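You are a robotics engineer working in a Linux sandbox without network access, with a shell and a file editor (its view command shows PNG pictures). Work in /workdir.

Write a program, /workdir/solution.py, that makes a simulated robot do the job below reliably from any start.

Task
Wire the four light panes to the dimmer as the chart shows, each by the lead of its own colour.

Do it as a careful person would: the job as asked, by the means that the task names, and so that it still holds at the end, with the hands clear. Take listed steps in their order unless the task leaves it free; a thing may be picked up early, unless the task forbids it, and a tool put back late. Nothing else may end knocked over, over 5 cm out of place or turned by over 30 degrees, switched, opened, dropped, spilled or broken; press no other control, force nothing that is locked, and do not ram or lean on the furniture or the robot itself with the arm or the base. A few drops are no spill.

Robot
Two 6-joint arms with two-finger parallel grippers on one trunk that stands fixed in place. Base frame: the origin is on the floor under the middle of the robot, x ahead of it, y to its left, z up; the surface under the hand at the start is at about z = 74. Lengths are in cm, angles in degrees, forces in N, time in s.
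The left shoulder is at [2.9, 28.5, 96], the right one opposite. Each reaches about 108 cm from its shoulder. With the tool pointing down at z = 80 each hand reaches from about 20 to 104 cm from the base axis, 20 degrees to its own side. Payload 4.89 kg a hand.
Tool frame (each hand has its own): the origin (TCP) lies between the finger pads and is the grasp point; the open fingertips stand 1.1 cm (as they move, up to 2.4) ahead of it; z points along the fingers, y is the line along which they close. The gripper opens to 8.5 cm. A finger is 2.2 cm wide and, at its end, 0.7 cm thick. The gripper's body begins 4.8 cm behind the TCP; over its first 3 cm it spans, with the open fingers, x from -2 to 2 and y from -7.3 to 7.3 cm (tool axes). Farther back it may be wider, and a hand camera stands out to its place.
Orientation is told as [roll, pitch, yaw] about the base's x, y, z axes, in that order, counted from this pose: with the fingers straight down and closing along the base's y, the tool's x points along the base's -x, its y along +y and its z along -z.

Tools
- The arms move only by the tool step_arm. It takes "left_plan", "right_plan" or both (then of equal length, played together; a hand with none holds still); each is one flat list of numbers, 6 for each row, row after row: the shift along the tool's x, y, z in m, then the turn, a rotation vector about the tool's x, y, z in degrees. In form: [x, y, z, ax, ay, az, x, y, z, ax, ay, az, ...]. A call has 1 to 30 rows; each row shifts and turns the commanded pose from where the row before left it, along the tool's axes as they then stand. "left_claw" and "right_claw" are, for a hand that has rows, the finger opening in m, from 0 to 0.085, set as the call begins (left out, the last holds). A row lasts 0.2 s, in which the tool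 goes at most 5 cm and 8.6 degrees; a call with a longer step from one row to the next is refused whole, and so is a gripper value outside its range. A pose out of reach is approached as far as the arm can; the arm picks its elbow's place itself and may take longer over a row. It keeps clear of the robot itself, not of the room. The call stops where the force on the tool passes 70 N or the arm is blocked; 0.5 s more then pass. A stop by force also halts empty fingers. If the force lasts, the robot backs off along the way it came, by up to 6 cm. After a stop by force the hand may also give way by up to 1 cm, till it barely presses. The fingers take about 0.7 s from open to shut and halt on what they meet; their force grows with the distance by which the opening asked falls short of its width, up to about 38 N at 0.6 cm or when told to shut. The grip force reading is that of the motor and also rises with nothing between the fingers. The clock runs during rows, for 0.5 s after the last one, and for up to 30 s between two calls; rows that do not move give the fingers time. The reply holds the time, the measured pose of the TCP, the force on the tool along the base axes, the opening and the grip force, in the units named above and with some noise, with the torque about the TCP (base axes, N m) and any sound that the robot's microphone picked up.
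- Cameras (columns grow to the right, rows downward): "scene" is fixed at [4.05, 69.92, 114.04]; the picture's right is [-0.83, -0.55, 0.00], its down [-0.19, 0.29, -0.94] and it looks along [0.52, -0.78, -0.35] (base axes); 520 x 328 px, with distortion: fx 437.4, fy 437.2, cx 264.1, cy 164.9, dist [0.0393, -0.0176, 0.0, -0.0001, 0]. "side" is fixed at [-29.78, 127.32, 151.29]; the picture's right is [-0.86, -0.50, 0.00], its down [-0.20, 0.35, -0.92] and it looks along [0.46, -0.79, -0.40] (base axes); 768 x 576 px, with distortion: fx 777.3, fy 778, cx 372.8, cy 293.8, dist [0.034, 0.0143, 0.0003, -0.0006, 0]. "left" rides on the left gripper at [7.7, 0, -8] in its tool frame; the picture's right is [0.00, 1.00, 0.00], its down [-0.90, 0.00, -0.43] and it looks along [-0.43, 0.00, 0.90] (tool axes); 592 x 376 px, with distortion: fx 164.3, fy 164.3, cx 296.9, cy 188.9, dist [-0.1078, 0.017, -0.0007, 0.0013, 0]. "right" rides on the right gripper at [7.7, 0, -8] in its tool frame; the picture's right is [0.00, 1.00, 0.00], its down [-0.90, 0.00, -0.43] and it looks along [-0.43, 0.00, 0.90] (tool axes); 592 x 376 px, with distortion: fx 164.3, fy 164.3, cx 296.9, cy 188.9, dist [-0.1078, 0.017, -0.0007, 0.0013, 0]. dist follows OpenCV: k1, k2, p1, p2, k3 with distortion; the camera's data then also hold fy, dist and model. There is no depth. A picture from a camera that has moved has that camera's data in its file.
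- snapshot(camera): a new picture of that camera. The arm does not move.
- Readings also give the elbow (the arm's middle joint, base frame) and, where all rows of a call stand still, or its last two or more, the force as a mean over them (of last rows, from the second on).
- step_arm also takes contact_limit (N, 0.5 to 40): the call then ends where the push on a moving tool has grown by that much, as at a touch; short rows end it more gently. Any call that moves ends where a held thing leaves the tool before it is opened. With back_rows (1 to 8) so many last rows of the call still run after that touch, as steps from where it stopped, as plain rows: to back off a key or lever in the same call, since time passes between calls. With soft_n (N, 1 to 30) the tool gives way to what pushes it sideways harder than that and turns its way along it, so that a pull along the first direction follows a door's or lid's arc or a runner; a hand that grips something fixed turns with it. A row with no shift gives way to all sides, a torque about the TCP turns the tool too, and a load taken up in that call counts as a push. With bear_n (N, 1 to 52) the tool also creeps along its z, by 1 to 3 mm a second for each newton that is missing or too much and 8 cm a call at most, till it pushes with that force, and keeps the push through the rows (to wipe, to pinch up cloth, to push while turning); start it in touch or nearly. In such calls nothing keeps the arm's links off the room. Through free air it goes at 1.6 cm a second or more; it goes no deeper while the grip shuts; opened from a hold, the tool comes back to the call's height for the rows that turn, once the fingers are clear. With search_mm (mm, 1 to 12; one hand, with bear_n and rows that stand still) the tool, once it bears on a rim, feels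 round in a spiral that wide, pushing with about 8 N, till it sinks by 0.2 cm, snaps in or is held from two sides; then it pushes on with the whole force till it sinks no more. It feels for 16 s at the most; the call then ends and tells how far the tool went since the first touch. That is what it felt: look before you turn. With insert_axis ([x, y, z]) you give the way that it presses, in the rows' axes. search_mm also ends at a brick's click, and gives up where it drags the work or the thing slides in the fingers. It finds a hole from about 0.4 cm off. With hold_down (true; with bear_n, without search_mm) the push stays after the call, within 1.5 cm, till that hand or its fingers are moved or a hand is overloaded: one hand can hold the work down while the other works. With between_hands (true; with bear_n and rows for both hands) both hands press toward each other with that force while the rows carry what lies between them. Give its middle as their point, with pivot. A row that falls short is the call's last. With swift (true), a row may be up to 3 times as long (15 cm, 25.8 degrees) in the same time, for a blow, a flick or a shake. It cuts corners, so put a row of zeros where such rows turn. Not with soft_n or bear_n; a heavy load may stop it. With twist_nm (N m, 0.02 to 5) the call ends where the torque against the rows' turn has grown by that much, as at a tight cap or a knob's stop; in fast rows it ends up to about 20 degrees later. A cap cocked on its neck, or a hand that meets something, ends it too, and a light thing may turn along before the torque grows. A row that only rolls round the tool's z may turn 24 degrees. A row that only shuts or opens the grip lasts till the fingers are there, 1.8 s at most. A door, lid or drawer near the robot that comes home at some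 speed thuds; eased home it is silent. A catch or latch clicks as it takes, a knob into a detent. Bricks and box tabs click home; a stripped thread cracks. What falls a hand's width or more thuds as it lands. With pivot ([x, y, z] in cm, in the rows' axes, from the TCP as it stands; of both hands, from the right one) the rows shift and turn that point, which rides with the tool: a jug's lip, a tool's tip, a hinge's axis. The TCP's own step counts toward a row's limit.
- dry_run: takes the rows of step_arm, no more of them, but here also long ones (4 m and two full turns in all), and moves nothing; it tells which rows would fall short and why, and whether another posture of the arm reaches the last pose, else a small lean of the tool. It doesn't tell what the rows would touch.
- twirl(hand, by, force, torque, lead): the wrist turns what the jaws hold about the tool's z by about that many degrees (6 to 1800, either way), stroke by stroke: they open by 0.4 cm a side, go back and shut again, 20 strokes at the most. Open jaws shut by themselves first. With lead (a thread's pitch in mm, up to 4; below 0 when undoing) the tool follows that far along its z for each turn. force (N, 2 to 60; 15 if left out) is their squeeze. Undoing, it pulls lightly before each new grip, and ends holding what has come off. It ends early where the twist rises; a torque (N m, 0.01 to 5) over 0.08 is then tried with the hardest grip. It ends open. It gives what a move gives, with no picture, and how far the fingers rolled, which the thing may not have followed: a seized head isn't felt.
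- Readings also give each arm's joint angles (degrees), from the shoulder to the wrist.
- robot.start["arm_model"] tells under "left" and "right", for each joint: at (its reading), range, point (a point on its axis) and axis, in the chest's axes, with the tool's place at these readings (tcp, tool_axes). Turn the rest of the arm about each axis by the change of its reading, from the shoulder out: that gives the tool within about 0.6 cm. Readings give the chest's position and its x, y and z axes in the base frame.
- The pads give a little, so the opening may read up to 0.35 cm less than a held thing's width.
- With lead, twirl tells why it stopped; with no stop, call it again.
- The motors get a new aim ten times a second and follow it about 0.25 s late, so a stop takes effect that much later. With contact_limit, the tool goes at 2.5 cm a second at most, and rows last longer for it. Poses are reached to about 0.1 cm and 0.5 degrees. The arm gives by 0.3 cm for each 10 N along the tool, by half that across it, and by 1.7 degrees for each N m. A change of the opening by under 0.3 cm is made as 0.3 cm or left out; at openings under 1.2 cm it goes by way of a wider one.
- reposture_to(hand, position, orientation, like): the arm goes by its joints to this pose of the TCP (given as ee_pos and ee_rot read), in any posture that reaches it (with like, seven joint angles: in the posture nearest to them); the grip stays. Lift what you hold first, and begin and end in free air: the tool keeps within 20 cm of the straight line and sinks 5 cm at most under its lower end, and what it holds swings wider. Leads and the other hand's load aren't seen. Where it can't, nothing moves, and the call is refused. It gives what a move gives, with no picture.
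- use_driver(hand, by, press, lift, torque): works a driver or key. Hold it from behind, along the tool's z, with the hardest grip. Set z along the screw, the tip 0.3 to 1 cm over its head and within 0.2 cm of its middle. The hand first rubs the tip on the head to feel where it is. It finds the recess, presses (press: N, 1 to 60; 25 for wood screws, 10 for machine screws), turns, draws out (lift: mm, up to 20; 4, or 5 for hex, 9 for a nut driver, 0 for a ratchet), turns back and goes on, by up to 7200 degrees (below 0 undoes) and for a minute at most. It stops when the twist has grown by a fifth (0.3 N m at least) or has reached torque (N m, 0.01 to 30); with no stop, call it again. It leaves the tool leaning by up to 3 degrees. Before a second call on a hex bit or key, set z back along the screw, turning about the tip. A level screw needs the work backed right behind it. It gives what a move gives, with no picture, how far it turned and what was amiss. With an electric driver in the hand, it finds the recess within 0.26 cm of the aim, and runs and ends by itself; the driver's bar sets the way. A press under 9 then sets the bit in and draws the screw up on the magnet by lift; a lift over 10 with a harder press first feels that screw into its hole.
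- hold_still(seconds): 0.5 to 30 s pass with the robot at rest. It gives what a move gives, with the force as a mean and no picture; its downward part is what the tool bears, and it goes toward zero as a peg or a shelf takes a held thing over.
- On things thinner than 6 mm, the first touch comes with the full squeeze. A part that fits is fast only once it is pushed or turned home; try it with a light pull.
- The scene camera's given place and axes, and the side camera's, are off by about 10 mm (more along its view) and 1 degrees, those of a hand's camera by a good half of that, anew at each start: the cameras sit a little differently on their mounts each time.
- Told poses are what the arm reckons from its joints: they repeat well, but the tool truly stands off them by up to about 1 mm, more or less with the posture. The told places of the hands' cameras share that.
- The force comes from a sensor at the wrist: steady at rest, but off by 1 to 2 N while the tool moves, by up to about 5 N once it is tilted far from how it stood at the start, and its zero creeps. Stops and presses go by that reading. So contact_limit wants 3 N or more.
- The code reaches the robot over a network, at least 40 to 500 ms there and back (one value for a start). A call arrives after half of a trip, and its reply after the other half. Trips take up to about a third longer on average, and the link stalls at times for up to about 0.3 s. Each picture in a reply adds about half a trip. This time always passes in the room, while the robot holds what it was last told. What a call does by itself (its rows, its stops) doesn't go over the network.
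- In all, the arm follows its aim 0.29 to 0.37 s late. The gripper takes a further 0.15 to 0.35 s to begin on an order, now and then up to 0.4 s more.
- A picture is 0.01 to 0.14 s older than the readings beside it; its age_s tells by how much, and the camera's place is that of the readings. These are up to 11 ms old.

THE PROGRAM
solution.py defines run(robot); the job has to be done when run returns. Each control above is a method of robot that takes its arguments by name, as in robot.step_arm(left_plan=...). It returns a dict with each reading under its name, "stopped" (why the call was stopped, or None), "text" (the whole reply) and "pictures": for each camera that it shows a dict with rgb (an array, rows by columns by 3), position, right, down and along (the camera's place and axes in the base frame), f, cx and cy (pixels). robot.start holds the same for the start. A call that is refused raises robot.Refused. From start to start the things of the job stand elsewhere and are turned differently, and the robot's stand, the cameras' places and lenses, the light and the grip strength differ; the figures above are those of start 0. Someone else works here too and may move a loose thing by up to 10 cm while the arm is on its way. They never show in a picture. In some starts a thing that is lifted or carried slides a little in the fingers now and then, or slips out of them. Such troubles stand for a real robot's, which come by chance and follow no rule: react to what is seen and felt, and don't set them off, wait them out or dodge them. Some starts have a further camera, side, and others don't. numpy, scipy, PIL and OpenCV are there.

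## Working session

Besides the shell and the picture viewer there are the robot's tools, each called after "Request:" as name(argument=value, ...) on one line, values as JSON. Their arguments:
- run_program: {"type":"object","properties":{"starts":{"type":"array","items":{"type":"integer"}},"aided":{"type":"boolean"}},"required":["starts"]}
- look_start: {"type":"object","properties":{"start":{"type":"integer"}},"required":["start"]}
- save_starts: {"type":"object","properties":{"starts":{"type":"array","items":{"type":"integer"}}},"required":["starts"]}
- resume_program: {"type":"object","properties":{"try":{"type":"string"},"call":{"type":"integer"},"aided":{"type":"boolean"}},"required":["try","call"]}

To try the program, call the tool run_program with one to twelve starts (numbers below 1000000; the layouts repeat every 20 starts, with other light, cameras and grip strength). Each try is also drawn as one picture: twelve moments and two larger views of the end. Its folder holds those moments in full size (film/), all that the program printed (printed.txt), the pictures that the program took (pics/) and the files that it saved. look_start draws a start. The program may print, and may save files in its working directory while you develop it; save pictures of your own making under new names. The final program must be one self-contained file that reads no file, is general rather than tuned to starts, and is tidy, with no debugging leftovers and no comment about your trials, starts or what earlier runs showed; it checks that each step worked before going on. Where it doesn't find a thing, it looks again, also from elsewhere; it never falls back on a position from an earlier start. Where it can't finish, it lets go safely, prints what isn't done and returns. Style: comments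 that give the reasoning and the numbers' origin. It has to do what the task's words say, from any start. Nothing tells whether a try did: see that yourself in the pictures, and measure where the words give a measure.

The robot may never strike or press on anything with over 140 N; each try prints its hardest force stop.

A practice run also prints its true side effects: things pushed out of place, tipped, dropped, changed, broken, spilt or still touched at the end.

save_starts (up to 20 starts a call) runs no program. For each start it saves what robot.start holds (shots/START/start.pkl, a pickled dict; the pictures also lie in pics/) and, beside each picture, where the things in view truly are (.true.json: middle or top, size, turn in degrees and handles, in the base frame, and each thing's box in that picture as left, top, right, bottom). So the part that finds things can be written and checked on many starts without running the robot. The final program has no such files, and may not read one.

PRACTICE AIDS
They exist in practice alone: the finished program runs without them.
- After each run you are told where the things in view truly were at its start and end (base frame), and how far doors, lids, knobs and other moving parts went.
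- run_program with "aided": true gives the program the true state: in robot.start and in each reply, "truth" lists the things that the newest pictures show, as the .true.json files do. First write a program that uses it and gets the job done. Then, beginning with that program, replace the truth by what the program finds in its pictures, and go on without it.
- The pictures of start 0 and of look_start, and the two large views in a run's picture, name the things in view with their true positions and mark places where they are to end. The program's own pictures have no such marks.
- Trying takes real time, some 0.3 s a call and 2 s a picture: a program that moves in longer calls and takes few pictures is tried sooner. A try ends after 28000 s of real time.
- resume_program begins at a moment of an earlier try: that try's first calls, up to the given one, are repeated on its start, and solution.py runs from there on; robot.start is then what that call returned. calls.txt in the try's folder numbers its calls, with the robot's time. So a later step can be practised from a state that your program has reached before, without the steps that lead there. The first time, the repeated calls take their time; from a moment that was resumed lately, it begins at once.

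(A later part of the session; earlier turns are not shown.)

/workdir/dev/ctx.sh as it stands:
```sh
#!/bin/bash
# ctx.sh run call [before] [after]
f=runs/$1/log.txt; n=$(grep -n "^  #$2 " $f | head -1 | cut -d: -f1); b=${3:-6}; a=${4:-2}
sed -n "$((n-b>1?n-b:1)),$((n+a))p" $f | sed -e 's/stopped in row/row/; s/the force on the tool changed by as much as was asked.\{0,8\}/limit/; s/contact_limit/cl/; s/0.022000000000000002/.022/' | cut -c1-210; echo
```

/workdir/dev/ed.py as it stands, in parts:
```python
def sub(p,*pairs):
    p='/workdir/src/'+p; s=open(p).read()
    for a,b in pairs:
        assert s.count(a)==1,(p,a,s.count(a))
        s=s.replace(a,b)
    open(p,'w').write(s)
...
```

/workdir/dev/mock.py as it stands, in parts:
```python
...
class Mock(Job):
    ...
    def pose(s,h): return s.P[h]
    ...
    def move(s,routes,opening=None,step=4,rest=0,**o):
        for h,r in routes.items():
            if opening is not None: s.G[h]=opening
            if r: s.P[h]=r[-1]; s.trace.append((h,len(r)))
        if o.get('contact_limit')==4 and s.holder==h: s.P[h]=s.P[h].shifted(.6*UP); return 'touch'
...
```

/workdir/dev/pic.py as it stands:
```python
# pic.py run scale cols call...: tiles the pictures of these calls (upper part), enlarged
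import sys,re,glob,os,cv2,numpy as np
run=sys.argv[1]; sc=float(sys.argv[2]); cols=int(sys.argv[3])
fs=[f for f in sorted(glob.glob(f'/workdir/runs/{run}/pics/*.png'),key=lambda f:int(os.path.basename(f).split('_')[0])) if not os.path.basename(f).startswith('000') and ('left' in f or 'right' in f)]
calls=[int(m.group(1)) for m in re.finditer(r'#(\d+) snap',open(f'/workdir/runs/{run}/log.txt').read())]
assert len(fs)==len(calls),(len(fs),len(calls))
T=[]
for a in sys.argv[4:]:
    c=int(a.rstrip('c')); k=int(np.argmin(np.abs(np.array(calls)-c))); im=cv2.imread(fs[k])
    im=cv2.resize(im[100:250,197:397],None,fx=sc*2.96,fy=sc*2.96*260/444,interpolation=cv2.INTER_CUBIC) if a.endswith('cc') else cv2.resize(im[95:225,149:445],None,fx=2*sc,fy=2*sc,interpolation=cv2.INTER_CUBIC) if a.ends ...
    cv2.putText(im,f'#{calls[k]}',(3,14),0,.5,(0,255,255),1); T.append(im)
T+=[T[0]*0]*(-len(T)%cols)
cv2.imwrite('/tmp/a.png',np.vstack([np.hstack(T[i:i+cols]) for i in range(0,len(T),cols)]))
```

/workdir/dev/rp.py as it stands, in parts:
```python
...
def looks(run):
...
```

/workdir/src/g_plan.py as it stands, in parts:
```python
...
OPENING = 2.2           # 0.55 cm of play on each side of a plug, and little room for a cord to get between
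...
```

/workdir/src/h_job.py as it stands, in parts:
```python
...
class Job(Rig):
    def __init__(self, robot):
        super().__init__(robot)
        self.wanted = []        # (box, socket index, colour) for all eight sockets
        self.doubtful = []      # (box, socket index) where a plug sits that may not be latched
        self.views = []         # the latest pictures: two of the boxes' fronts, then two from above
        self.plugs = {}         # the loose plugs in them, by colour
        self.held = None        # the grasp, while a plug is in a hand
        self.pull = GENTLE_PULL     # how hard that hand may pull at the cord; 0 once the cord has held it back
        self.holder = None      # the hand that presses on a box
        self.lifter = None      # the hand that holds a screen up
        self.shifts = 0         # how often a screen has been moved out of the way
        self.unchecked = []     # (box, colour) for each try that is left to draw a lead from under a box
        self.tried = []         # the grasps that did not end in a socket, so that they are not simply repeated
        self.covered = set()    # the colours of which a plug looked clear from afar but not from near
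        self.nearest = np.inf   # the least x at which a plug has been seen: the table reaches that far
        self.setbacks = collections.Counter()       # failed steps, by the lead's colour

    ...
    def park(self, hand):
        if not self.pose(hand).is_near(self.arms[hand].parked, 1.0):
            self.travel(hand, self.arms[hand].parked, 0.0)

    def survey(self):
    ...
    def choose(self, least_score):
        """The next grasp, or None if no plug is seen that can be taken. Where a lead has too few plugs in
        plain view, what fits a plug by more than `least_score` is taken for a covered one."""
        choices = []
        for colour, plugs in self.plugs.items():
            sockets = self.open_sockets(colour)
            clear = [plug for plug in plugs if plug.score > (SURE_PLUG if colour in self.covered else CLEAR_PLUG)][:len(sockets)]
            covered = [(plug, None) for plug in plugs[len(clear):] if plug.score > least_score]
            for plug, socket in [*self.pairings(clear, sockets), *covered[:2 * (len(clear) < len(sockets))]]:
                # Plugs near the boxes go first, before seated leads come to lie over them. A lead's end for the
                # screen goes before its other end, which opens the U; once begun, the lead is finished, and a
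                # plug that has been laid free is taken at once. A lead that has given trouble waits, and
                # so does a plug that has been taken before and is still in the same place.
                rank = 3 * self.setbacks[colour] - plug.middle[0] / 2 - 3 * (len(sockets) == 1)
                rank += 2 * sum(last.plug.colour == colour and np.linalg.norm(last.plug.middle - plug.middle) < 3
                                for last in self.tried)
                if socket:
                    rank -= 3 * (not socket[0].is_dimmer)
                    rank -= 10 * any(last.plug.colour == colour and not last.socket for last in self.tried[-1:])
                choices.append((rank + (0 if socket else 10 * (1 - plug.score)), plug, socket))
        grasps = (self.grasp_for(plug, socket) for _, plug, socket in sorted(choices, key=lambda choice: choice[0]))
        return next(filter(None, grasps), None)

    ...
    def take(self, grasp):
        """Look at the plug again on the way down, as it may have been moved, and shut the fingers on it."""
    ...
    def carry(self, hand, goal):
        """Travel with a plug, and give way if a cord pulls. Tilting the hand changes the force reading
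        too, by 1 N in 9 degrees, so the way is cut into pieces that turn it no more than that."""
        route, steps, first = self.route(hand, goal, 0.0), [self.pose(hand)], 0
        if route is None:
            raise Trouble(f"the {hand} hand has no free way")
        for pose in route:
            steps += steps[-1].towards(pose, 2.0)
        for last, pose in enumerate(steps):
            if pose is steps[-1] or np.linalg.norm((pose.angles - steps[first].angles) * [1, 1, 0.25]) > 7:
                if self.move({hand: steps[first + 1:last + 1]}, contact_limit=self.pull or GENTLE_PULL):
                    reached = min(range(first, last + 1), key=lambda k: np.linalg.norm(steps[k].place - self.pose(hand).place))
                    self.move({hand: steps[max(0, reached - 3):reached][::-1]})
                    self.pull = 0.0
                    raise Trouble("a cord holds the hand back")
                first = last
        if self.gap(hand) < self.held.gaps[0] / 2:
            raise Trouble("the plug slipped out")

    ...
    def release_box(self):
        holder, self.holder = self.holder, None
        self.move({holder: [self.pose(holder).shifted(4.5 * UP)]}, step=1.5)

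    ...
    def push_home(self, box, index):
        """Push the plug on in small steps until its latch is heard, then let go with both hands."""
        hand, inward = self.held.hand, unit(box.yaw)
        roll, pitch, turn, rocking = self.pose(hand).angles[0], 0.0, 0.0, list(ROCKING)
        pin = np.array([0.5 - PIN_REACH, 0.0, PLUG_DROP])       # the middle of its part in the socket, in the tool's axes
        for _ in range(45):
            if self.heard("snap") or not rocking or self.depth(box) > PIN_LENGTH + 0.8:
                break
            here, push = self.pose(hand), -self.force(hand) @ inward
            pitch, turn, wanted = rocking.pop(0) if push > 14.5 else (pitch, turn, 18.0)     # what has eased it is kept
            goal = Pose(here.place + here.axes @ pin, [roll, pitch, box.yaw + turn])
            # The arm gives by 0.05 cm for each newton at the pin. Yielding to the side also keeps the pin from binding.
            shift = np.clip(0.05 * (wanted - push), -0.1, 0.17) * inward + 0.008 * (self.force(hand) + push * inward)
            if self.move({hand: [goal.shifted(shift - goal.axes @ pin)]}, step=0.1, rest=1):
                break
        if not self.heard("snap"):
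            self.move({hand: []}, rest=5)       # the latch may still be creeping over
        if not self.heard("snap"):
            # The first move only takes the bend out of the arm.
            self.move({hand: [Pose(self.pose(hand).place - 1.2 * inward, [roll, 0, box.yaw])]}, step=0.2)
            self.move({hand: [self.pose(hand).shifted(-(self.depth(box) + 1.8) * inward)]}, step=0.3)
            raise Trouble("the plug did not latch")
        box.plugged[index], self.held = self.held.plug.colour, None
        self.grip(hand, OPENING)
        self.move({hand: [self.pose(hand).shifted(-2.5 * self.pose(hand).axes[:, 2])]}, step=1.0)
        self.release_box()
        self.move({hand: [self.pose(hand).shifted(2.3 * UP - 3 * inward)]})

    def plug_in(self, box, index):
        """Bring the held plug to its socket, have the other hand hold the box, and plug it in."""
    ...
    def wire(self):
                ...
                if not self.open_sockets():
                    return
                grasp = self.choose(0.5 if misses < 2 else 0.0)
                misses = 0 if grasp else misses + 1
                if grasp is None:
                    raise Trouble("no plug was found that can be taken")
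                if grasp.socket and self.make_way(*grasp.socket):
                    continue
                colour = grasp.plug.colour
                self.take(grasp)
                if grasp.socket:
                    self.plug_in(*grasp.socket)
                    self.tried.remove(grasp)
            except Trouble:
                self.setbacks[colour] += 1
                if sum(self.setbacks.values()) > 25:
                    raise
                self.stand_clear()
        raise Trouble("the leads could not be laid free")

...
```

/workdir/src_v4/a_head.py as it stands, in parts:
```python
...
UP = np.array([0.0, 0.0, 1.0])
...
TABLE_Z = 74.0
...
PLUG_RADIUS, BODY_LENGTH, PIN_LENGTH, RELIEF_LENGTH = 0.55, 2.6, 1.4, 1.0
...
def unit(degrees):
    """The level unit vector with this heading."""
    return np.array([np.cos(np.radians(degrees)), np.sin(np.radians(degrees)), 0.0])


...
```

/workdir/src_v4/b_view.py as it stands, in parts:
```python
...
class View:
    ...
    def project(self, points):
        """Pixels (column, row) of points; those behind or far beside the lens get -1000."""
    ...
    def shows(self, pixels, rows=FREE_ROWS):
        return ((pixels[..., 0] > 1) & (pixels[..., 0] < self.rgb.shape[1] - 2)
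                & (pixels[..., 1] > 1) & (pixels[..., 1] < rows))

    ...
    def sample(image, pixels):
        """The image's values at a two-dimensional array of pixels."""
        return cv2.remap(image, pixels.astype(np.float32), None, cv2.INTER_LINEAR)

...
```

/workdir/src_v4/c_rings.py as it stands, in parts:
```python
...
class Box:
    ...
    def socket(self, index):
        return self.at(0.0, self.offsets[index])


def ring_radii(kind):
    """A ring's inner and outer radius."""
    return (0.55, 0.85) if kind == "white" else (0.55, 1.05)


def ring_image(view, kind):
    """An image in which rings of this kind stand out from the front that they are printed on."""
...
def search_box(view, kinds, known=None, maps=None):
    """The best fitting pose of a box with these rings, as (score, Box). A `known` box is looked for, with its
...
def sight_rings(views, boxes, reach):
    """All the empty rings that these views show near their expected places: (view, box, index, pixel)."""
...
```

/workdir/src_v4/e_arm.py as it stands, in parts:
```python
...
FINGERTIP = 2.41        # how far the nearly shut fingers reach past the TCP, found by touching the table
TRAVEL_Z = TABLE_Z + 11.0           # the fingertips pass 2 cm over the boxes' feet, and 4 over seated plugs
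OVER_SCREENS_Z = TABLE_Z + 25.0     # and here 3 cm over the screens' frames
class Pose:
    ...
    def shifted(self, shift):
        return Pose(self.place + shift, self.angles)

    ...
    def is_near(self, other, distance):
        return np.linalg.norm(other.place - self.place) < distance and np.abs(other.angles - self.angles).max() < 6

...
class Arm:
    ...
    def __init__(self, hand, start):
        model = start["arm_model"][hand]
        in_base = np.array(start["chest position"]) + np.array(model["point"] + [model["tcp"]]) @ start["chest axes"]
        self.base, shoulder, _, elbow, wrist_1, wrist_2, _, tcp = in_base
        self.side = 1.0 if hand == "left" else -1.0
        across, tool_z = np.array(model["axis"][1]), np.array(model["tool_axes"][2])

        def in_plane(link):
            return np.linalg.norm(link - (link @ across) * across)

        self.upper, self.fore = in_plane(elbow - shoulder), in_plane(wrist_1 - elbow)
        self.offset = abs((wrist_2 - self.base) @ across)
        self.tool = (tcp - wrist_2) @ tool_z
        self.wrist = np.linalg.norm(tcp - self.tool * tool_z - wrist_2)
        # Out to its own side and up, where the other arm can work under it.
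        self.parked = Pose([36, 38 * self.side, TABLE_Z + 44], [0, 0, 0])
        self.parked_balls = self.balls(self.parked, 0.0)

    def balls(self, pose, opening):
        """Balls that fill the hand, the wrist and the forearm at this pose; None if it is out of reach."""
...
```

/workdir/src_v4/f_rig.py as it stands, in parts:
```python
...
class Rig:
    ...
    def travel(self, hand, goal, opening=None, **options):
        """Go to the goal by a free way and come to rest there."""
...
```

```bash
cd /workdir; sed -n 734,768p runs/030_start74/log.txt | cut -c1-190; python dev/pic.py 030_start74 1.3 2 521 522 543; 
```

```text
> look_over ((47 14 24))
  #512 t1095/1179 R 10r [44.18,-14.27,91.00] [-0.3,-39.8,0.1] F[0.1,-0.4,-0.1] g8.52 {'right_claw': 0.085} 
  #513 t1100/1181 L 18r [44.15,13.75,91.03] [0.1,-40.0,-0.1] F[-0.5,-0.5,-2.5] g8.48 {'left_claw': 0.085} 
  #514 snap left
  #515 snap right
< follow_box True Box(white [59.45,-0.42,78.27] 23.2 [1, 0, 3])
< follow_box False Box(red [55.66,-23.52,78.27] 4.4 [0, 1])
< follow_box False Box(green [60.68,23.71,78.27] 2.4 [0, 1])
  #516 t1104/1185 R 8r [46.96,-14.45,98.04] [0.2,-0.4,-0.1] F[-0.6,0.5,-0.5] g8.52 {'right_claw': 0.085} 
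  #517 t1106/1186 L 8r [47.02,13.52,98.00] [0.1,0.0,-0.1] F[-0.2,-0.4,-0.6] g8.48 {'left_claw': 0.085} 
  #518 snap left
  #519 snap right
< pairings ((Plug(blue [32.85,-14.65,74.55] h86 s0.97) white 2))
< grasp_for Grasp(right blue [32.85,-14.65] h86 s0.97 to=('white', 2) [32.83,-14.90,76.47] [0,0,86] o2.2) Plug(blue [32.85,-14.65,74.55] h86 s0.97)
< choose Grasp(right blue [32.85,-14.65] h86 s0.97 to=('white', 2) [32.83,-14.90,76.47] [0,0,86] o2.2) 
> take (Grasp(right blue [32.85,-14.65] h86 s0.97 to=('white', 2) [32.83,-14.90,76.47] [0,0,86] o2.2))
  #520 t1110/1190 L 11r [35.97,37.98,117.96] [0.0,0.0,-0.2] F[0.0,-0.2,-0.5] g0.0 {'left_claw': 0.0} 
  #521 t1114/1191 R 13r [32.78,-14.92,85.03] [0.1,-0.1,85.4] F[-0.2,1.5,0.5] g2.16 {'right_claw': 0.022} 
  #522 snap right
< aim Grasp(right blue [32.65,-14.64] h86 s0.98 to=('white', 2) [32.63,-14.89,76.47] [0,0,86] o2.2) 
  #523 t1116/1193 R 3r [32.67,-14.87,80.53] [0.2,0.0,85.8] F[-1.2,0.8,-0.2] g2.16 {'cl': 6} 
  #524 snap right
< aim Grasp(right blue [32.65,-14.64] h86 s0.96 to=('white', 2) [32.63,-14.89,76.47] [0,0,86] o2.2) 
  #525 t1119/1195 R 2r [32.61,-14.87,77.23] [0.2,0.0,85.3] F[0.0,0.9,0.2] g2.16 {'cl': 6} 
  #526 t1120/1196 R 4r [32.68,-14.89,76.45] [-0.5,-0.1,85.3] F[-0.6,1.7,0.6] g2.16 {'cl': 4} 
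  #527 t1122/1197 R 1r [32.68,-14.89,76.45] [-0.5,-0.1,85.3] F[-0.2,1.1,0.6] g1.08 {'right_claw': 0.0} 
> plug_in (Box(white [59.45,-0.42,78.27] 23.2 [1, 0, 3]) 2)
  #528 t1128/1205 R 8r [37.50,-13.37,86.37] [-0.2,-7.3,70.1] F[-0.8,1.2,-0.1] g1.08 {'cl': 4.5} 
  #529 t1131/1208 R 4r [42.17,-11.91,87.73] [-0.3,-15.2,54.4] F[-0.3,0.8,0.0] g1.08 {'cl': 4.5} 
  #530 t1134/1212 R 3r [47.08,-10.41,89.14] [-0.1,-22.5,38.8] F[0.2,1.0,-0.2] g1.08 {'cl': 4.5} 
  #531 t1137/1215 R 3r [51.80,-8.92,90.41] [-0.1,-30.1,23.0] F[0.3,0.5,0.5] g1.08 {'cl': 4.5} 
  #532 t1138/1216 R 1r [51.82,-8.94,90.49] [-0.1,-30.1,23.0] F[-0.4,0.4,-0.3] g1.08 {'cl': 4.5} 
  #533 snap right
< follow_box True Box(white [60.45,-0.24,78.27] -4.8 [1, 0, 3])
> hold_box (Box(white [60.45,-0.24,78.27] -4.8 [1, 0, 3]) 2)
```

```bash
cd /workdir; cat dev/lib.py | head -30
```

```text
import glob,pickle,numpy as np,cv2,time,sys
src=''.join(open(f).read() for f in sorted(glob.glob('/workdir/src/[a-x]_*.py')))
exec(compile(src,'sol','exec'))
def survey(S):
    d=pickle.load(open(f'/workdir/survey/{S}.pkl','rb'))
    T={t['name']:t for l in d['log'] for t in l['truth']}
    return d,T
def true_box(t):
    yaw=(t['yaw']%180)-90
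    return np.array(t['centre'])[:2]-4.5*unit(yaw)[:2],yaw
NAMES={'dimmer':('white',)*4,'green and amber screen':('green','amber'),'red and blue screen':('red','blue')}
```

```bash
cd /workdir; python dev/pic.py 030_start74 1.5 2 514 515 533 ; cat > dev/t22.py <<'E'
exec(open('/workdir/dev/rp.py').read())
run=sys.argv[1]
L=list(looks(run))
for k,(views,boxes,truth) in enumerate(L):
    print(k,views[0].call,[ (np.round(b.middle[:2],2).tolist(),round(b.yaw,1),list(b.plugged)) for b in boxes[:1]])
    if k and abs(boxes[0].yaw-L[k-1][1][0].yaw)>5:
        b=L[k-1][1][0]; b.plugged=dict(boxes[0].plugged)
        for v in views[:2]:
            s,f=search_box(v,b.kinds,b); print('   search',round(s,2),np.round(f.middle,2),f.yaw)
            print('   sight',[(i,np.round(p-v.project(b.socket(i)),1)) for _,_,i,p in sight_rings([v],[b],1.5)])
E
python dev/t22.py 030_start74 2>&1 | head -40
```

```text
0 37 [([60.24, -0.2], np.float64(3.5), [])]
1 62 [([60.24, -0.19], np.float64(3.4), [])]
2 109 [([60.23, -0.19], np.float64(3.5), [])]
3 127 [([60.29, -0.2], np.float64(3.4), [])]
4 174 [([60.23, -0.19], np.float64(3.4), [1])]
5 192 [([60.24, -0.2], np.float64(3.5), [1])]
6 210 [([60.25, -0.2], np.float64(3.4), [1])]
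7 229 [([60.23, -0.19], np.float64(3.4), [1])]
8 246 [([60.2, -0.2], np.float64(3.5), [1])]
9 292 [([60.23, -0.2], np.float64(3.4), [1])]
10 312 [([60.23, -0.2], np.float64(3.5), [1])]
11 329 [([60.25, -0.19], np.float64(3.4), [1])]
12 372 [([60.2, -0.2], np.float64(3.6), [1, 0])]
13 422 [([60.21, -0.21], np.float64(3.7), [1, 0])]
14 468 [([60.25, -0.22], np.float64(3.5), [1, 0])]
15 514 [([59.45, -0.42], np.float64(23.2), [1, 0, 3])]
   search 0.44 [60.5  -0.16 78.27] -4.484214712038039
   sight [(2, array([-0.1,  0. ]))]
   search 0.5 [59.25 -0.64 78.27] 23.51578528796196
   sight [(2, array([0.1, 0.1]))]
16 588 [([60.14, -0.14], np.float64(-4.8), [1, 0, 3])]
   search 0.43 [59.5  -0.16 78.27] 11.242168823310113
   sight []
   search 0.48 [59.75 -0.16 78.27] 3.242168823310113
   sight [(2, array([ 1.2, -0.9]))]
17 660 [([59.39, -0.21], np.float64(11.2), [1, 0, 3, 2])]
   search 0.66 [57.5  -0.64 78.27] 3.236945811726109
   sight []
   search 0.66 [58.25 -0.76 78.27] 3.236945811726109
   sight []
18 681 [([59.39, -0.21], np.float64(11.2), [1, 0, 3, 2])]
19 702 [([59.39, -0.21], np.float64(11.2), [1, 0, 3, 2])]
20 723 [([59.39, -0.21], np.float64(11.2), [1, 0, 3, 2])]
21 744 [([59.39, -0.21], np.float64(11.2), [1, 0, 3, 2])]
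22 765 [([59.39, -0.21], np.float64(11.2), [1, 0, 3, 2])]
23 786 [([59.39, -0.21], np.float64(11.2), [1, 0, 3, 2])]
24 807 [([59.39, -0.21], np.float64(11.2), [1, 0, 3, 2])]
25 828 [([59.39, -0.21], np.float64(11.2), [1, 0, 3, 2])]
26 849 [([59.39, -0.21], np.float64(11.2), [1, 0, 3, 2])]
27 870 [([59.39, -0.21], np.float64(11.2), [1, 0, 3, 2])]
```

View /tmp/a.png

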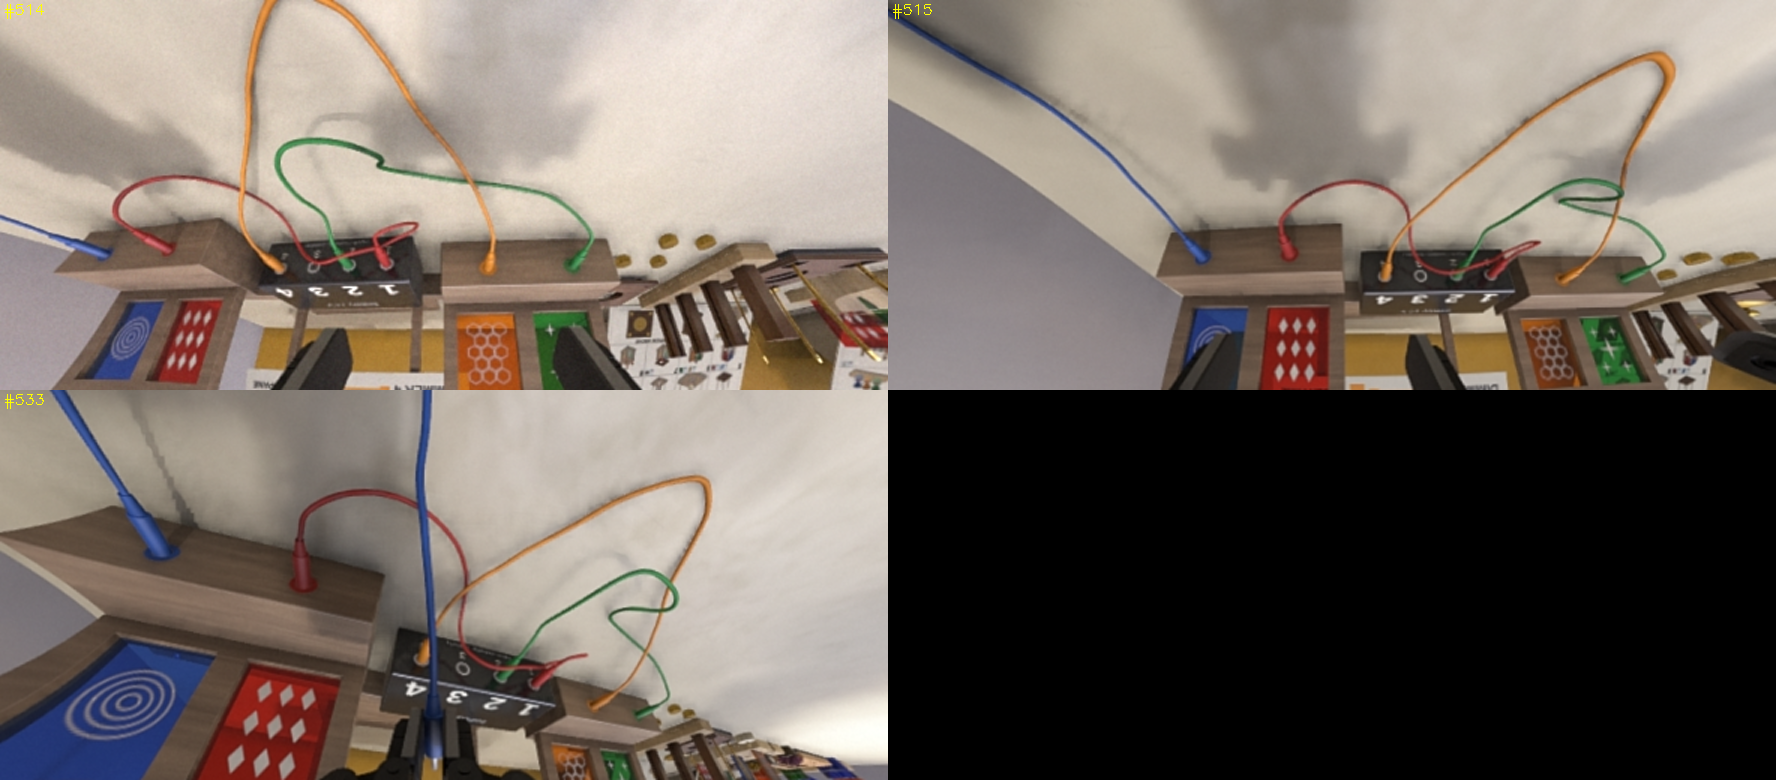

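```bash
cd /workdir; dev/ctx.sh 030_start44 462 28 5; dev/ctx.sh 030_start74 187 14 5
```

```text
  #435 t925/1129 R 2r [52.60,-6.86,85.05] [11.9,-0.3,2.7] F[0.0,-1.0,1.3] g1.08 {'cl': 4.5}  lF[8,-2,47]
  #436 t927/1133 R 3r [52.68,-6.97,80.14] [12.1,0.2,2.7] F[0.7,-1.0,1.8] g1.08 {'cl': 4.5}  lF[9,-2,46]
  #437 t928/1136 R 1r [52.84,-6.93,80.13] [12.0,0.2,2.7] F[0.5,-0.5,2.0] g1.08 {'cl': 12}  lF[9,-1,46]
  #438 t932/1141 R 14r [53.85,-6.84,80.15] [11.7,0.2,2.2] F[-2.1,-1.3,1.6] g1.08 {'cl': 11} STOP row 14 (right hand): limit lF[9,-2,46]
  #439 t933/1144 R 2r [52.93,-6.96,80.12] [12.0,-0.7,2.7] F[0.6,-0.4,1.6] g1.08   lF[8,-1,46]
  #440 t934/1145 R 1r [52.91,-6.95,80.39] [12.1,0.2,2.7] F[0.1,-0.3,1.2] g1.08 {'cl': 12}  lF[9,-2,46]
  #441 t937/1151 R 13r [54.13,-6.93,80.39] [12.0,0.6,2.2] F[-8.6,-2.5,3.4] g1.08 {'cl': 11}  lF[8,-2,46]
> push_home (Box(white [56.03,0.53,78.27] 2.5 [1, 0]) 3)
  #442 t938/1154 R 3r [54.18,-6.94,80.35] [11.9,-0.1,2.6] F[-13.3,-4.4,3.9] g1.08   lF[9,-1,46]
  #443 t940/1155 R 3r [54.23,-6.93,80.36] [12.0,0.4,2.8] F[-15.3,-2.6,3.2] g1.08   lF[9,-2,45]
  #444 t941/1156 R 2r [54.18,-6.95,80.26] [12.1,-1.5,2.5] F[-15.5,-2.4,2.9] g1.08   lF[9,-2,46]
  #445 t942/1158 R 4r [54.36,-6.92,80.39] [11.9,1.7,2.7] F[-17.9,-3.5,1.9] g1.08   lF[9,-1,45]
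  #446 t943/1160 R 3r [54.28,-6.88,80.33] [12.0,0.1,1.1] F[-15.6,-3.5,1.3] g1.08   lF[9,-1,46]
  #447 t945/1162 R 3r [54.30,-6.97,80.32] [12.1,-0.1,3.7] F[-16.8,-1.3,2.6] g1.08   lF[9,-1,45]
  #448 t946/1164 R 3r [54.21,-6.94,80.22] [12.0,-2.9,2.6] F[-16.1,-1.8,1.2] g1.08   lF[9,-1,46]
  #449 t948/1166 R 5r [54.42,-6.93,80.42] [12.0,2.8,2.6] F[-15.1,-1.4,1.1] g1.08   lF[9,-2,45]
  #450 t950/1170 R 6r [54.28,-6.93,80.10] [12.1,-5.6,2.7] F[-13.2,-0.5,-0.7] g1.08   lF[9,-1,46]
  #451 t951/1171 R 3r [54.29,-6.92,80.11] [12.1,-5.5,2.6] F[-16.8,1.0,-0.4] g1.08   lF[9,-2,45]
  #452 t953/1173 R 5r [54.49,-6.86,80.23] [11.8,-0.4,0.6] F[-16.8,-3.2,-0.8] g1.11   lF[9,-2,45]
  #453 t954/1175 R 4r [54.54,-6.91,80.23] [12.1,0.1,3.5] F[-13.1,4.4,-2.5] g1.11   lF[9,-1,45]
  #454 t956/1177 R 3r [54.60,-6.94,80.21] [11.7,0.6,5.1] F[-19.2,1.1,-2.8] g1.11   lF[9,-1,45]
  #455 t958/1181 R 7r [54.49,-6.94,79.90] [12.5,-8.3,3.2] F[-10.4,0.3,-1.8] g1.08   lF[9,-2,45]
  #456 t959/1183 R 3r [54.66,-6.91,79.89] [12.0,-7.9,2.6] F[-13.8,-1.4,0.0] g1.08   lF[9,-2,45]
  #457 t960/1185 R 3r [54.71,-6.90,79.90] [11.9,-7.8,2.6] F[-16.2,-2.4,0.1] g1.08   lF[9,-1,45]
  #458 t963/1189 R 8r [55.20,-6.85,80.10] [11.8,2.6,2.7] F[-13.2,-1.3,-7.2] g1.08   lF[9,-1,46]
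  #459 t964/1190 R 3r [55.22,-6.85,80.11] [12.0,3.0,2.7] F[-17.9,-0.3,-4.7] g1.08   lF[9,-1,46]
  #460 t966/1195 R 7r [55.05,-6.84,79.89] [12.1,-6.1,1.9] F[-16.7,0.8,2.4] g1.08   heard: snap lF[9,-2,45]
  #461 t967/1197 R 1r [55.06,-6.80,79.82] [12.3,-6.4,2.0] F[-16.2,2.3,-0.2] g2.16 {'right_claw': 0.022}  lF[9,-1,45]
  #462 t969/1198 R 3r [55.12,-7.08,80.97] [12.4,-6.8,1.8] F[-2.6,-1.0,3.7] g2.16  STOP row 3 (left hand): the force on the tool passed its limit at 70 N (the readings are from a
  #463 t970/1200 L 3r [60.35,3.85,87.51] [-0.7,-0.7,2.8] F[-0.1,0.2,-0.3] g0.0  
  #464 t971/1200 R 1r [52.15,-7.22,83.22] [12.4,-7.0,1.9] F[0.3,-0.9,1.9] g2.16  
  #465 t972/1200 R 1r [52.15,-7.22,84.99] [12.4,-6.9,1.9] F[0.1,-1.0,1.3] g2.16  
> look_over ((47 14 24))
  #466 t974/1201 L 8r [39.92,14.55,90.98] [-0.3,-40.2,0.2] F[-3.3,0.6,-1.5] g8.49 {'left_claw': 0.085} 

< pairings ((Plug(amber [35.78,1.46,74.55] h-92 s0.99) white 3) (Plug(amber [42.07,2.93,74.55] h-86 s0.98) green 1))
< pairings ((Plug(blue [37.62,-15.01,74.55] h86 s0.97) red 1) (Plug(blue [32.84,-14.65,74.55] h86 s0.97) white 2))
< grasp_for Grasp(left red [55.01,2.13] h-88 s0.91 to=None [54.61,3.87,76.70] [0,-20,-64] o2.8) Plug(red [55.01,2.13,74.55] h-88 s0.91)
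< choose Grasp(left red [55.01,2.13] h-88 s0.91 to=None [54.61,3.87,76.70] [0,-20,-64] o2.8) 
> take (Grasp(left red [55.01,2.13] h-88 s0.91 to=None [54.61,3.87,76.70] [0,-20,-64] o2.8))
  #180 t389/393 R 11r [35.82,-37.98,117.87] [0.1,-0.2,0.0] F[-0.1,0.3,-0.2] g0.0 {'right_claw': 0.0} 
  #181 t393/394 L 13r [54.53,3.81,85.19] [-0.1,-20.1,-63.6] F[0.7,-0.9,0.0] g2.83 {'left_claw': 0.028} 
  #182 snap left
< aim Grasp(left red [54.96,1.98] h-87 s0.98 to=None [54.57,3.72,76.70] [0,-20,-64] o2.8) 
  #183 t397/398 L 3r [54.59,3.78,77.56] [-0.2,-20.2,-63.5] F[0.4,-0.9,0.8] g2.83 {'cl': 6} 
  #184 t399/401 L 5r [54.59,3.65,76.72] [0.3,-20.0,-63.7] F[0.3,-0.9,0.5] g2.83 {'cl': 4} 
  #185 t400/403 L 1r [54.57,3.62,76.80] [0.1,-19.9,-63.7] F[-0.7,-1.6,1.6] g1.08 {'left_claw': 0.0} 
> put_down ()
  #186 t406/415 L 30r [54.56,3.62,80.55] [0.1,-19.6,-63.7] F[0.3,-0.1,-0.7] g0.56 {'cl': 4.5} STOP row 3 (left hand): limit
  #187 t407/418 L 2r [54.55,3.68,77.30] [0.3,-20.0,-63.7] F[-0.3,-0.3,1.0] g0.0  STOP row 2 (left hand): the force on the tool passed its limit at 70 N (the readings are from a
! TROUBLE in carry : a cord holds the hand back
  #188 t408/420 L 1r [54.55,3.69,77.30] [0.3,-20.0,-63.7] F[0.4,-1.2,-0.7] g2.89 {'left_claw': 0.028} 
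  #189 t410/421 L 2r [54.58,3.67,84.99] [0.3,-20.1,-63.7] F[0.3,-0.9,-0.6] g2.89  
> look_over ((47 14 24))
  #190 t414/423 L 14r [44.24,13.80,91.03] [-0.2,-39.9,0.1] F[0.4,-0.5,-2.8] g8.52 {'left_claw': 0.085} 
```

```bash
cd /workdir; for r in 030_start74 030_start54 030_start14 030_start34; do echo == $r; grep -n "choose\|TROUBLE\|draw_out\|make_way" runs/$r/log.txt | cut -c1-150 | head -22; done; grep -n "pairings\|grasp_for" runs/030_start74/log.txt | head -24 | cut -c1-220
```

```text
== 030_start74
49:> draw_out (Box(red [55.72,-23.47,78.31] 4.3 []) green [55.5,-25.9,74.2])
67:< draw_out True 
90:< choose Grasp(left green [35.48,-10.28] h147 s0.98 to=('green', 0) [35.69,-10.41,76.47] [0,0,-213] o2.2) 
156:< choose Grasp(left green [33.78,7.31] h130 s0.96 to=None [33.07,8.14,76.47] [0,0,-50] o2.2) 
187:< choose Grasp(left green [38.90,-3.41] h140 s0.92 to=('white', 1) [39.09,-3.58,76.47] [0,0,-210] o2.2) 
252:< choose Grasp(left red [55.01,2.13] h-88 s0.91 to=None [54.61,3.87,76.70] [0,-20,-64] o2.8) 
264:! TROUBLE in carry : a cord holds the hand back
283:< choose Grasp(left red [47.45,4.17] h-76 s0.83 to=None [47.71,3.10,76.47] [0,0,-76] o2.2) 
313:< choose Grasp(left red [47.17,11.75] h-74 s0.80 to=None [46.89,12.71,76.47] [0,0,-74] o2.2) 
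344:< choose Grasp(left red [54.30,3.53] h-88 s0.86 to=None [54.02,11.92,76.47] [0,0,-88] o2.2 CORD) 
372:< choose Grasp(left red [46.93,7.11] h-104 s0.91 to=('red', 0) [46.98,7.35,76.47] [0,0,-104] o2.2) 
436:< choose Grasp(left red [42.55,16.03] h-74 s0.91 to=None [42.26,16.99,76.47] [0,0,-74] o2.2) 
468:< choose Grasp(left red [42.15,19.49] h160 s0.91 to=None [46.37,17.92,76.47] [0,0,-20] o2.2 CORD) 
496:< choose Grasp(left red [48.22,16.01] h-130 s0.82 to=('white', 0) [48.38,16.20,76.47] [0,0,-130] o2.2) 
556:< choose Grasp(right amber [42.05,2.97] h-86 s0.98 to=('green', 1) [42.03,3.22,76.47] [0,0,-86] o2.2) 
623:< choose Grasp(right blue [37.58,-14.99] h86 s0.98 to=('red', 1) [37.56,-15.24,76.47] [0,0,86] o2.2) 
686:< choose Grasp(right amber [35.79,1.48] h-92 s0.98 to=('white', 3) [35.80,1.73,76.47] [0,0,-92] o2.2) 
748:< choose Grasp(right blue [32.85,-14.65] h86 s0.97 to=('white', 2) [32.83,-14.90,76.47] [0,0,86] o2.2) 
816:! TROUBLE in push_home : the plug did not latch
817:! TROUBLE in plug_in : the plug did not latch
841:< choose Grasp(right blue [43.08,-6.43] h33 s0.98 to=('white', 2) [42.87,-6.56,76.47] [0,0,33] o2.2) 
907:! TROUBLE in push_home : the plug did not latch
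== 030_start54
49:> draw_out (Box(red [55.68,-23.51,78.32] 4.2 []) green [56.0,-33.3,74.2])
67:< draw_out True 
90:< choose Grasp(left green [35.32,-10.31] h147 s0.97 to=('green', 0) [35.53,-10.45,76.47] [0,0,-213] o2.2) 
155:< choose Grasp(left green [33.63,7.24] h130 s0.96 to=None [32.91,8.07,76.47] [0,0,-50] o2.2) 
186:< choose Grasp(left green [42.17,-6.02] h158 s0.97 to=('white', 1) [42.40,-6.12,76.47] [0,0,-202] o2.2) 
249:< choose Grasp(left red [54.58,2.32] h-88 s0.93 to=None [54.18,4.06,76.70] [0,-20,-64] o2.8) 
261:! TROUBLE in carry : a cord holds the hand back
279:< choose Grasp(left red [46.51,4.98] h-88 s0.96 to=('red', 0) [46.50,5.23,76.47] [0,0,-88] o2.2) 
293:! TROUBLE in take : the fingers shut to 0.2 cm, which is not the plug's width
308:> draw_out (Box(green [60.75,23.59,78.27] 2.3 [0]) red [60.2,28.1,74.1])
309:< draw_out False 
312:< choose Grasp(right blue [37.57,-15.06] h86 s0.98 to=('red', 1) [37.55,-15.31,76.47] [0,0,86] o2.2) 
372:< choose Grasp(right blue [32.80,-14.80] h86 s0.97 to=('white', 2) [32.78,-15.05,76.47] [0,0,86] o2.2) 
399:! TROUBLE in plug_in : the socket is not in view
424:< choose Grasp(right blue [48.83,-4.95] h27 s0.98 to=('white', 2) [48.61,-5.07,76.47] [0,0,27] o2.2) 
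449:! TROUBLE in plug_in : the socket is not in view
474:< choose Grasp(right blue [48.55,-5.09] h31 s0.98 to=None [45.46,-6.94,76.47] [0,0,31] o2.2 CORD) 
500:< choose Grasp(right blue [40.71,-4.72] h44 s0.98 to=('white', 2) [40.53,-4.90,76.47] [0,0,44] o2.2) 
526:! TROUBLE in plug_in : the socket is not in view
551:< choose Grasp(left amber [36.91,4.25] h-76 s0.76 to=None [34.58,13.72,76.47] [0,0,-76] o2.2 CORD) 
557:! TROUBLE in take : the fingers did not get down to the plug
574:< choose Grasp(right blue [47.94,-5.05] h33 s0.98 to=None [43.67,-7.85,76.47] [0,0,33] o2.2 CORD) 
== 030_start14
49:> draw_out (Box(red [55.60,-23.53,78.28] 4.0 []) green [55.4,-25.8,74.2])
67:< draw_out True 
90:< choose Grasp(left green [34.59,-9.68] h144 s0.97 to=('green', 0) [34.79,-9.82,76.47] [0,0,-216] o2.2) 
156:< choose Grasp(left green [33.56,7.34] h130 s0.96 to=None [32.84,8.18,76.47] [0,0,-50] o2.2) 
187:< choose Grasp(left green [42.84,-5.29] h148 s0.97 to=('white', 1) [43.05,-5.42,76.47] [0,0,-206] o2.2) 
250:< choose Grasp(left red [55.00,2.11] h-88 s0.93 to=None [54.61,3.84,76.70] [0,-20,-64] o2.8) 
262:! TROUBLE in carry : a cord holds the hand back
281:< choose Grasp(left red [45.60,4.58] h-88 s0.84 to=None [45.34,11.03,76.47] [0,0,-88] o2.2 CORD) 
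309:< choose Grasp(left red [53.58,2.24] h-95 s0.91 to=None [54.40,11.06,76.47] [0,0,85] o2.2 CORD) 
337:< choose Grasp(left red [43.58,23.09] h-132 s0.93 to=None [45.97,25.78,76.47] [0,0,48] o2.2 CORD) 
364:< choose Grasp(right amber [42.07,3.03] h-86 s0.98 to=('green', 1) [42.05,3.28,76.47] [0,0,-86] o2.2) 
428:< choose Grasp(right blue [37.48,-15.03] h86 s0.97 to=('red', 1) [37.46,-15.28,76.47] [0,0,86] o2.2) 
492:< choose Grasp(right amber [35.65,1.40] h-92 s0.99 to=('white', 3) [35.66,1.65,76.47] [0,0,-92] o2.2) 
555:< choose Grasp(right blue [32.73,-14.69] h87 s0.97 to=('white', 2) [32.72,-14.94,76.47] [0,0,87] o2.2) 
614:< choose Grasp(left red [41.10,23.70] h-127 s0.74 to=None [45.22,29.24,76.47] [0,0,53] o2.2 CORD) 
642:< choose Grasp(left red [36.76,28.36] h-92 s0.92 to=('red', 0) [36.76,28.61,76.47] [0,0,-92] o2.2) 
701:< choose Grasp(left red [43.26,10.58] h96 s0.97 to=('white', 0) [43.29,10.33,76.47] [0,0,96] o2.2) 
== 030_start34
49:> draw_out (Box(red [55.69,-23.40,78.31] 4.1 []) green [55.4,-25.5,74.2])
68:< draw_out True 
86:> draw_out (Box(red [55.78,-23.41,78.30] 4.1 []) green [54.9,-16.5,74.2])
105:< draw_out True 
123:> draw_out (Box(red [56.10,-23.51,78.45] 4.1 []) green [55.1,-15.9,74.3])
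141:< draw_out True 
164:< choose Grasp(left green [45.61,8.66] h117 s0.96 to=('white', 1) [45.72,8.44,76.47] [0,0,117] o2.2) 
226:< choose Grasp(left green [34.62,15.07] h112 s0.96 to=None [34.19,16.08,76.77] [0,0,-68] o2.2) 
257:< choose Grasp(left green [45.00,7.75] h96 s0.96 to=('green', 0) [45.02,7.50,76.47] [0,0,96] o2.2) 
321:< choose Grasp(left red [50.15,1.49] h-81 s0.92 to=None [50.32,0.40,76.47] [0,0,-81] o2.2) 
351:< choose Grasp(left red [57.13,2.91] h-68 s0.92 to=None [52.64,14.03,76.47] [0,0,-68] o2.2 CORD) 
379:< choose Grasp(left red [44.37,2.71] h-102 s0.97 to=('red', 0) [44.42,2.96,76.47] [0,0,-102] o2.2) 
444:< choose Grasp(right red [56.38,1.12] h35 s0.89 to=None [53.56,-0.86,76.47] [0,0,35] o2.2 CORD) 
472:< choose Grasp(left red [46.11,-0.31] h64 s0.98 to=('white', 0) [46.00,-0.54,76.47] [0,0,64] o2.2) 
532:< choose Grasp(right amber [41.56,5.52] h-84 s0.98 to=('green', 1) [41.53,5.77,76.47] [0,0,-84] o2.2) 
615:< choose Grasp(right amber [39.00,8.17] h-75 s0.93 to=('white', 3) [38.93,8.41,76.47] [0,0,-75] o2.2) 
673:< choose Grasp(right blue [37.60,-14.93] h86 s0.98 to=('red', 1) [37.58,-15.18,76.47] [0,0,86] o2.2) 
735:< choose Grasp(right blue [33.23,-14.65] h84 s0.97 to=('white', 2) [33.20,-14.90,76.47] [0,0,84] o2.2) 
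85:< pairings ((Plug(red [50.14,1.47,74.55] h-81 s0.97) red 0) (Plug(red [54.91,2.11,74.55] h-81 s0.96) white 0))
86:< pairings ((Plug(amber [35.87,1.35,74.55] h-88 s0.92) white 3) (Plug(amber [40.59,1.59,74.55] h-90 s0.96) green 1))
87:< pairings ((Plug(green [33.29,8.39,74.55] h116 s0.97) white 1) (Plug(green [35.48,-10.28,74.55] h147 s0.98) green 0))
88:< pairings ((Plug(blue [37.58,-15.01,74.55] h86 s0.97) red 1) (Plug(blue [32.83,-14.62,74.55] h86 s0.98) white 2))
89:< grasp_for Grasp(left green [35.48,-10.28] h147 s0.98 to=('green', 0) [35.69,-10.41,76.47] [0,0,-213] o2.2) Plug(green [35.48,-10.28,74.55] h147 s0.98)
151:< pairings ((Plug(red [48.19,5.52,74.55] h-68 s0.96) red 0) (Plug(red [54.88,2.15,74.55] h-81 s0.96) white 0))
152:< pairings ((Plug(amber [35.72,1.48,74.55] h-92 s0.98) white 3) (Plug(amber [42.14,3.15,74.55] h-86 s0.96) green 1))
153:< pairings ((Plug(green [33.78,7.31,74.55] h130 s0.96) white 1))
154:< pairings ((Plug(blue [37.59,-15.01,74.55] h86 s0.98) red 1) (Plug(blue [32.80,-14.67,74.55] h86 s0.97) white 2))
155:< grasp_for Grasp(left green [33.78,7.31] h130 s0.96 to=None [33.07,8.14,76.47] [0,0,-50] o2.2) Plug(green [33.78,7.31,74.55] h130 s0.96)
182:< pairings ((Plug(red [47.45,4.24,74.55] h-76 s0.97) red 0) (Plug(red [55.14,2.00,74.55] h-86 s0.85) white 0))
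183:< pairings ((Plug(amber [35.78,1.48,74.55] h-90 s0.98) white 3) (Plug(amber [42.07,2.94,74.55] h-86 s0.98) green 1))
184:< pairings ((Plug(green [38.90,-3.41,74.55] h140 s0.92) white 1))
185:< pairings ((Plug(blue [37.58,-14.98,74.55] h86 s0.97) red 1) (Plug(blue [32.87,-14.61,74.55] h86 s0.97) white 2))
186:< grasp_for Grasp(left green [38.90,-3.41] h140 s0.92 to=('white', 1) [39.09,-3.58,76.47] [0,0,-210] o2.2) Plug(green [38.90,-3.41,74.55] h140 s0.92)
248:< pairings ((Plug(red [55.01,2.13,74.55] h-88 s0.91) white 0))
249:< pairings ((Plug(amber [35.78,1.46,74.55] h-92 s0.99) white 3) (Plug(amber [42.07,2.93,74.55] h-86 s0.98) green 1))
250:< pairings ((Plug(blue [37.62,-15.01,74.55] h86 s0.97) red 1) (Plug(blue [32.84,-14.65,74.55] h86 s0.97) white 2))
251:< grasp_for Grasp(left red [55.01,2.13] h-88 s0.91 to=None [54.61,3.87,76.70] [0,-20,-64] o2.8) Plug(red [55.01,2.13,74.55] h-88 s0.91)
279:< pairings ((Plug(red [47.45,4.17,74.55] h-76 s0.83) red 0) (Plug(red [55.49,1.97,74.55] h-69 s0.85) white 0))
280:< pairings ((Plug(amber [35.75,1.48,74.55] h-92 s0.99) white 3) (Plug(amber [42.06,2.93,74.55] h-86 s0.98) green 1))
281:< pairings ((Plug(blue [37.60,-15.01,74.55] h86 s0.97) red 1) (Plug(blue [32.83,-14.65,74.55] h86 s0.97) white 2))
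282:< grasp_for Grasp(left red [47.45,4.17] h-76 s0.83 to=None [47.71,3.10,76.47] [0,0,-76] o2.2) Plug(red [47.45,4.17,74.55] h-76 s0.83)
309:< pairings ((Plug(red [47.17,11.75,74.55] h-74 s0.80) red 0) (Plug(red [55.03,3.37,74.55] h-80 s0.90) white 0))
```

```bash
cd /workdir; cat dev/ed.py; cp -r src src_v5; PYTHONPATH=dev python - <<'E'
from ed import sub
sub('h_job.py',
("""        if not self.pose(hand).is_near(self.arms[hand].parked, 1.0):
            self.travel(hand, self.arms[hand].parked, 0.0)
""","""        \"\"\"The fingers stay a little open: shutting as they set off, they might catch an arching cord.\"\"\"
        if not self.pose(hand).is_near(self.arms[hand].parked, 1.0):
            self.travel(hand, self.arms[hand].parked, OPENING)
"""),
("self.move({hand: steps[max(0, reached - 3):reached][::-1]})","self.move({hand: steps[max(0, reached - 3):reached][::-1]}, contact_limit=10)"),
("""        self.move({hand: [self.pose(hand).shifted(-2.5 * self.pose(hand).axes[:, 2])]}, step=1.0)
        self.release_box()
""","""        unbent = self.pose(hand).shifted(-0.8 * inward)     # or the pads would scrape up the box's front
        self.move({hand: [unbent, unbent.shifted(-2.5 * unbent.axes[:, 2])]}, step=1.0)
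        self.release_box()
"""),
("""                    rank -= 10 * any(last.plug.colour == colour and not last.socket for last in self.tried[-1:])
""","""                    rank -= 10 * (colour == self.freed)
"""),
("""        self.covered = set() ""","""        self.freed = None       # the colour of a plug that has just been laid free
        self.covered = set() """),
("""                colour = grasp.plug.colour
                self.take(grasp)
                if grasp.socket:
                    self.plug_in(*grasp.socket)
                    self.tried.remove(grasp)
""","""                colour, self.freed = grasp.plug.colour, None
                self.take(grasp)
                if grasp.socket:
                    self.plug_in(*grasp.socket)
                    self.tried.remove(grasp)
                else:
                    self.freed = colour
"""),
)
sub('e_arm.py',("self.parked_balls = self.balls(self.parked, 0.0)","self.parked_balls = self.balls(self.parked, OPENING)"))
E
grep -n "^OPENING" src/*.py
```

```text
def sub(p,*pairs):
    p='/workdir/src/'+p; s=open(p).read()
    for a,b in pairs:
        assert s.count(a)==1,(p,a,s.count(a))
        s=s.replace(a,b)
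    open(p,'w').write(s)
def between(p,a,b,new):
    p='/workdir/src/'+p; s=open(p).read()
    assert s.count(a)==1,(p,a,s.count(a))
    i=s.index(a); j=s.index(b,i) if b else len(s)
    open(p,'w').write(s[:i]+new+s[j:])
src/g_plan.py:6:OPENING = 2.2           # 0.55 cm of play on each side of a plug, and little room for a cord to get between
```

```bash
cd /workdir; PYTHONPATH=dev python - <<'E'
from ed import sub
sub('h_job.py',
("colour, self.freed = grasp.plug.colour, None\n","colour = grasp.plug.colour\n"),
("""                self.setbacks[colour] += 1
""","""                self.setbacks[colour] += 1
                self.freed = None
"""),
("# the colour of a plug that has just been laid free","# the colour of the plug that was last laid free"),
)
sub('g_plan.py',("OPENING = 2.2           # 0.55 cm of play on each side of a plug, and little room for a cord to get between\n",""))
sub('e_arm.py',("TRAVEL_Z = TABLE_Z + 11.0 ","OPENING = 2.2           # 0.55 cm of play on each side of a plug, and little room for a cord to get between\nTRAVEL_Z = TABLE_Z + 11.0 "))
E
cat > dev/t23.py <<'E'
# rings round seated plugs: how well can they be sighted?
exec(open('/workdir/dev/rp.py').read())
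def match2(view, kind, plug, centre, yaw, reach):
    step = 0.04
    inner, outer = ring_radii(kind)
    half = int((outer + 0.35) / step)
    down, aside = step*np.mgrid[-half:half + 1, -half:half + 1]
    radius = np.hypot(down,aside)
    pixel = np.linalg.norm(centre - view.place) / view.picture["f"]
    shape=(radius > inner) & (radius < outer)
    s=view.place-centre; s=np.array([-s[2], s@unit(yaw+90)])/-(s@unit(yaw))
    # a point `out` in front of the socket is cast onto the front at -out*s
    t=np.clip(-(down*s[0]+aside*s[1])/(s@s),0,BODY_LENGTH)
    body=np.hypot(down+t*s[0],aside+t*s[1])<PLUG_RADIUS
    shape = shape & ~body if kind=='white' else shape|body
    template = cv2.GaussianBlur(shape.astype(np.float32), (0, 0), 0.7 * pixel / step)
    n = half + int(reach / step)
    down, aside = step * np.mgrid[-n:n + 1, -n:n + 1]
    pixels = view.project(centre + aside[..., None] * unit(yaw + 90) - down[..., None] * UP)
    img=ring_image(view, kind) if kind!='white' else (view.rgb/view.camera.white).min(-1).astype(np.float32)
    fit = cv2.matchTemplate(view.sample(img, pixels), template, cv2.TM_CCOEFF_NORMED)
    i, j = np.unravel_index(np.argmax(fit), fit.shape)
    return fit[i,j], step*(j+half-n), step*(i+half-n)
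R={'white':[], 'col':[]}
for run in sys.argv[1:]:
    for views,boxes,truth in looks(run):
        for v in views[:2]:
            for b in boxes:
                for i,c in b.plugged.items():
                    to=v.place-b.socket(i); d=np.linalg.norm(to)
                    if d<45 and -to@unit(b.yaw)>0.4*d and v.shows(v.project(b.socket(i))):
                        R['white' if b.is_dimmer else 'col'].append((*match2(v,b.kinds[i],c,b.socket(i),b.yaw,1.5),d))
for k,r in R.items():
    r=np.array(r); print(k,len(r),'fit pct',np.percentile(r[:,0],[5,25,50,75,95]).round(2))
    for th in (.6,.7,.8):
        q=r[r[:,0]>th]
        if len(q): print('  >',th,len(q),'aside',np.percentile(q[:,1],[1,10,50,90,99]).round(2),'down',np.percentile(q[:,2],[1,10,50,90,99]).round(2))
E
python dev/t23.py 030_start41 030_start44 030_start46 030_start48 030_start49 030_start50 030_start55 030_start58
```

```text
white 442 fit pct [0.73 0.77 0.8  0.83 0.86]
  > 0.6 441 aside [-0.08 -0.04  0.    0.04  0.08] down [0.   0.04 0.08 0.12 0.14]
  > 0.7 432 aside [-0.08 -0.04  0.    0.04  0.08] down [0.   0.04 0.08 0.12 0.12]
  > 0.8 237 aside [-0.08 -0.04  0.    0.04  0.08] down [0.   0.04 0.08 0.1  0.15]
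col 375 fit pct [0.92 0.95 0.96 0.97 0.98]
  > 0.6 374 aside [-0.32 -0.12  0.    0.2   0.4 ] down [-0.15 -0.04  0.04  0.12  0.45]
  > 0.7 374 aside [-0.32 -0.12  0.    0.2   0.4 ] down [-0.15 -0.04  0.04  0.12  0.45]
  > 0.8 374 aside [-0.32 -0.12  0.    0.2   0.4 ] down [-0.15 -0.04  0.04  0.12  0.45]
```

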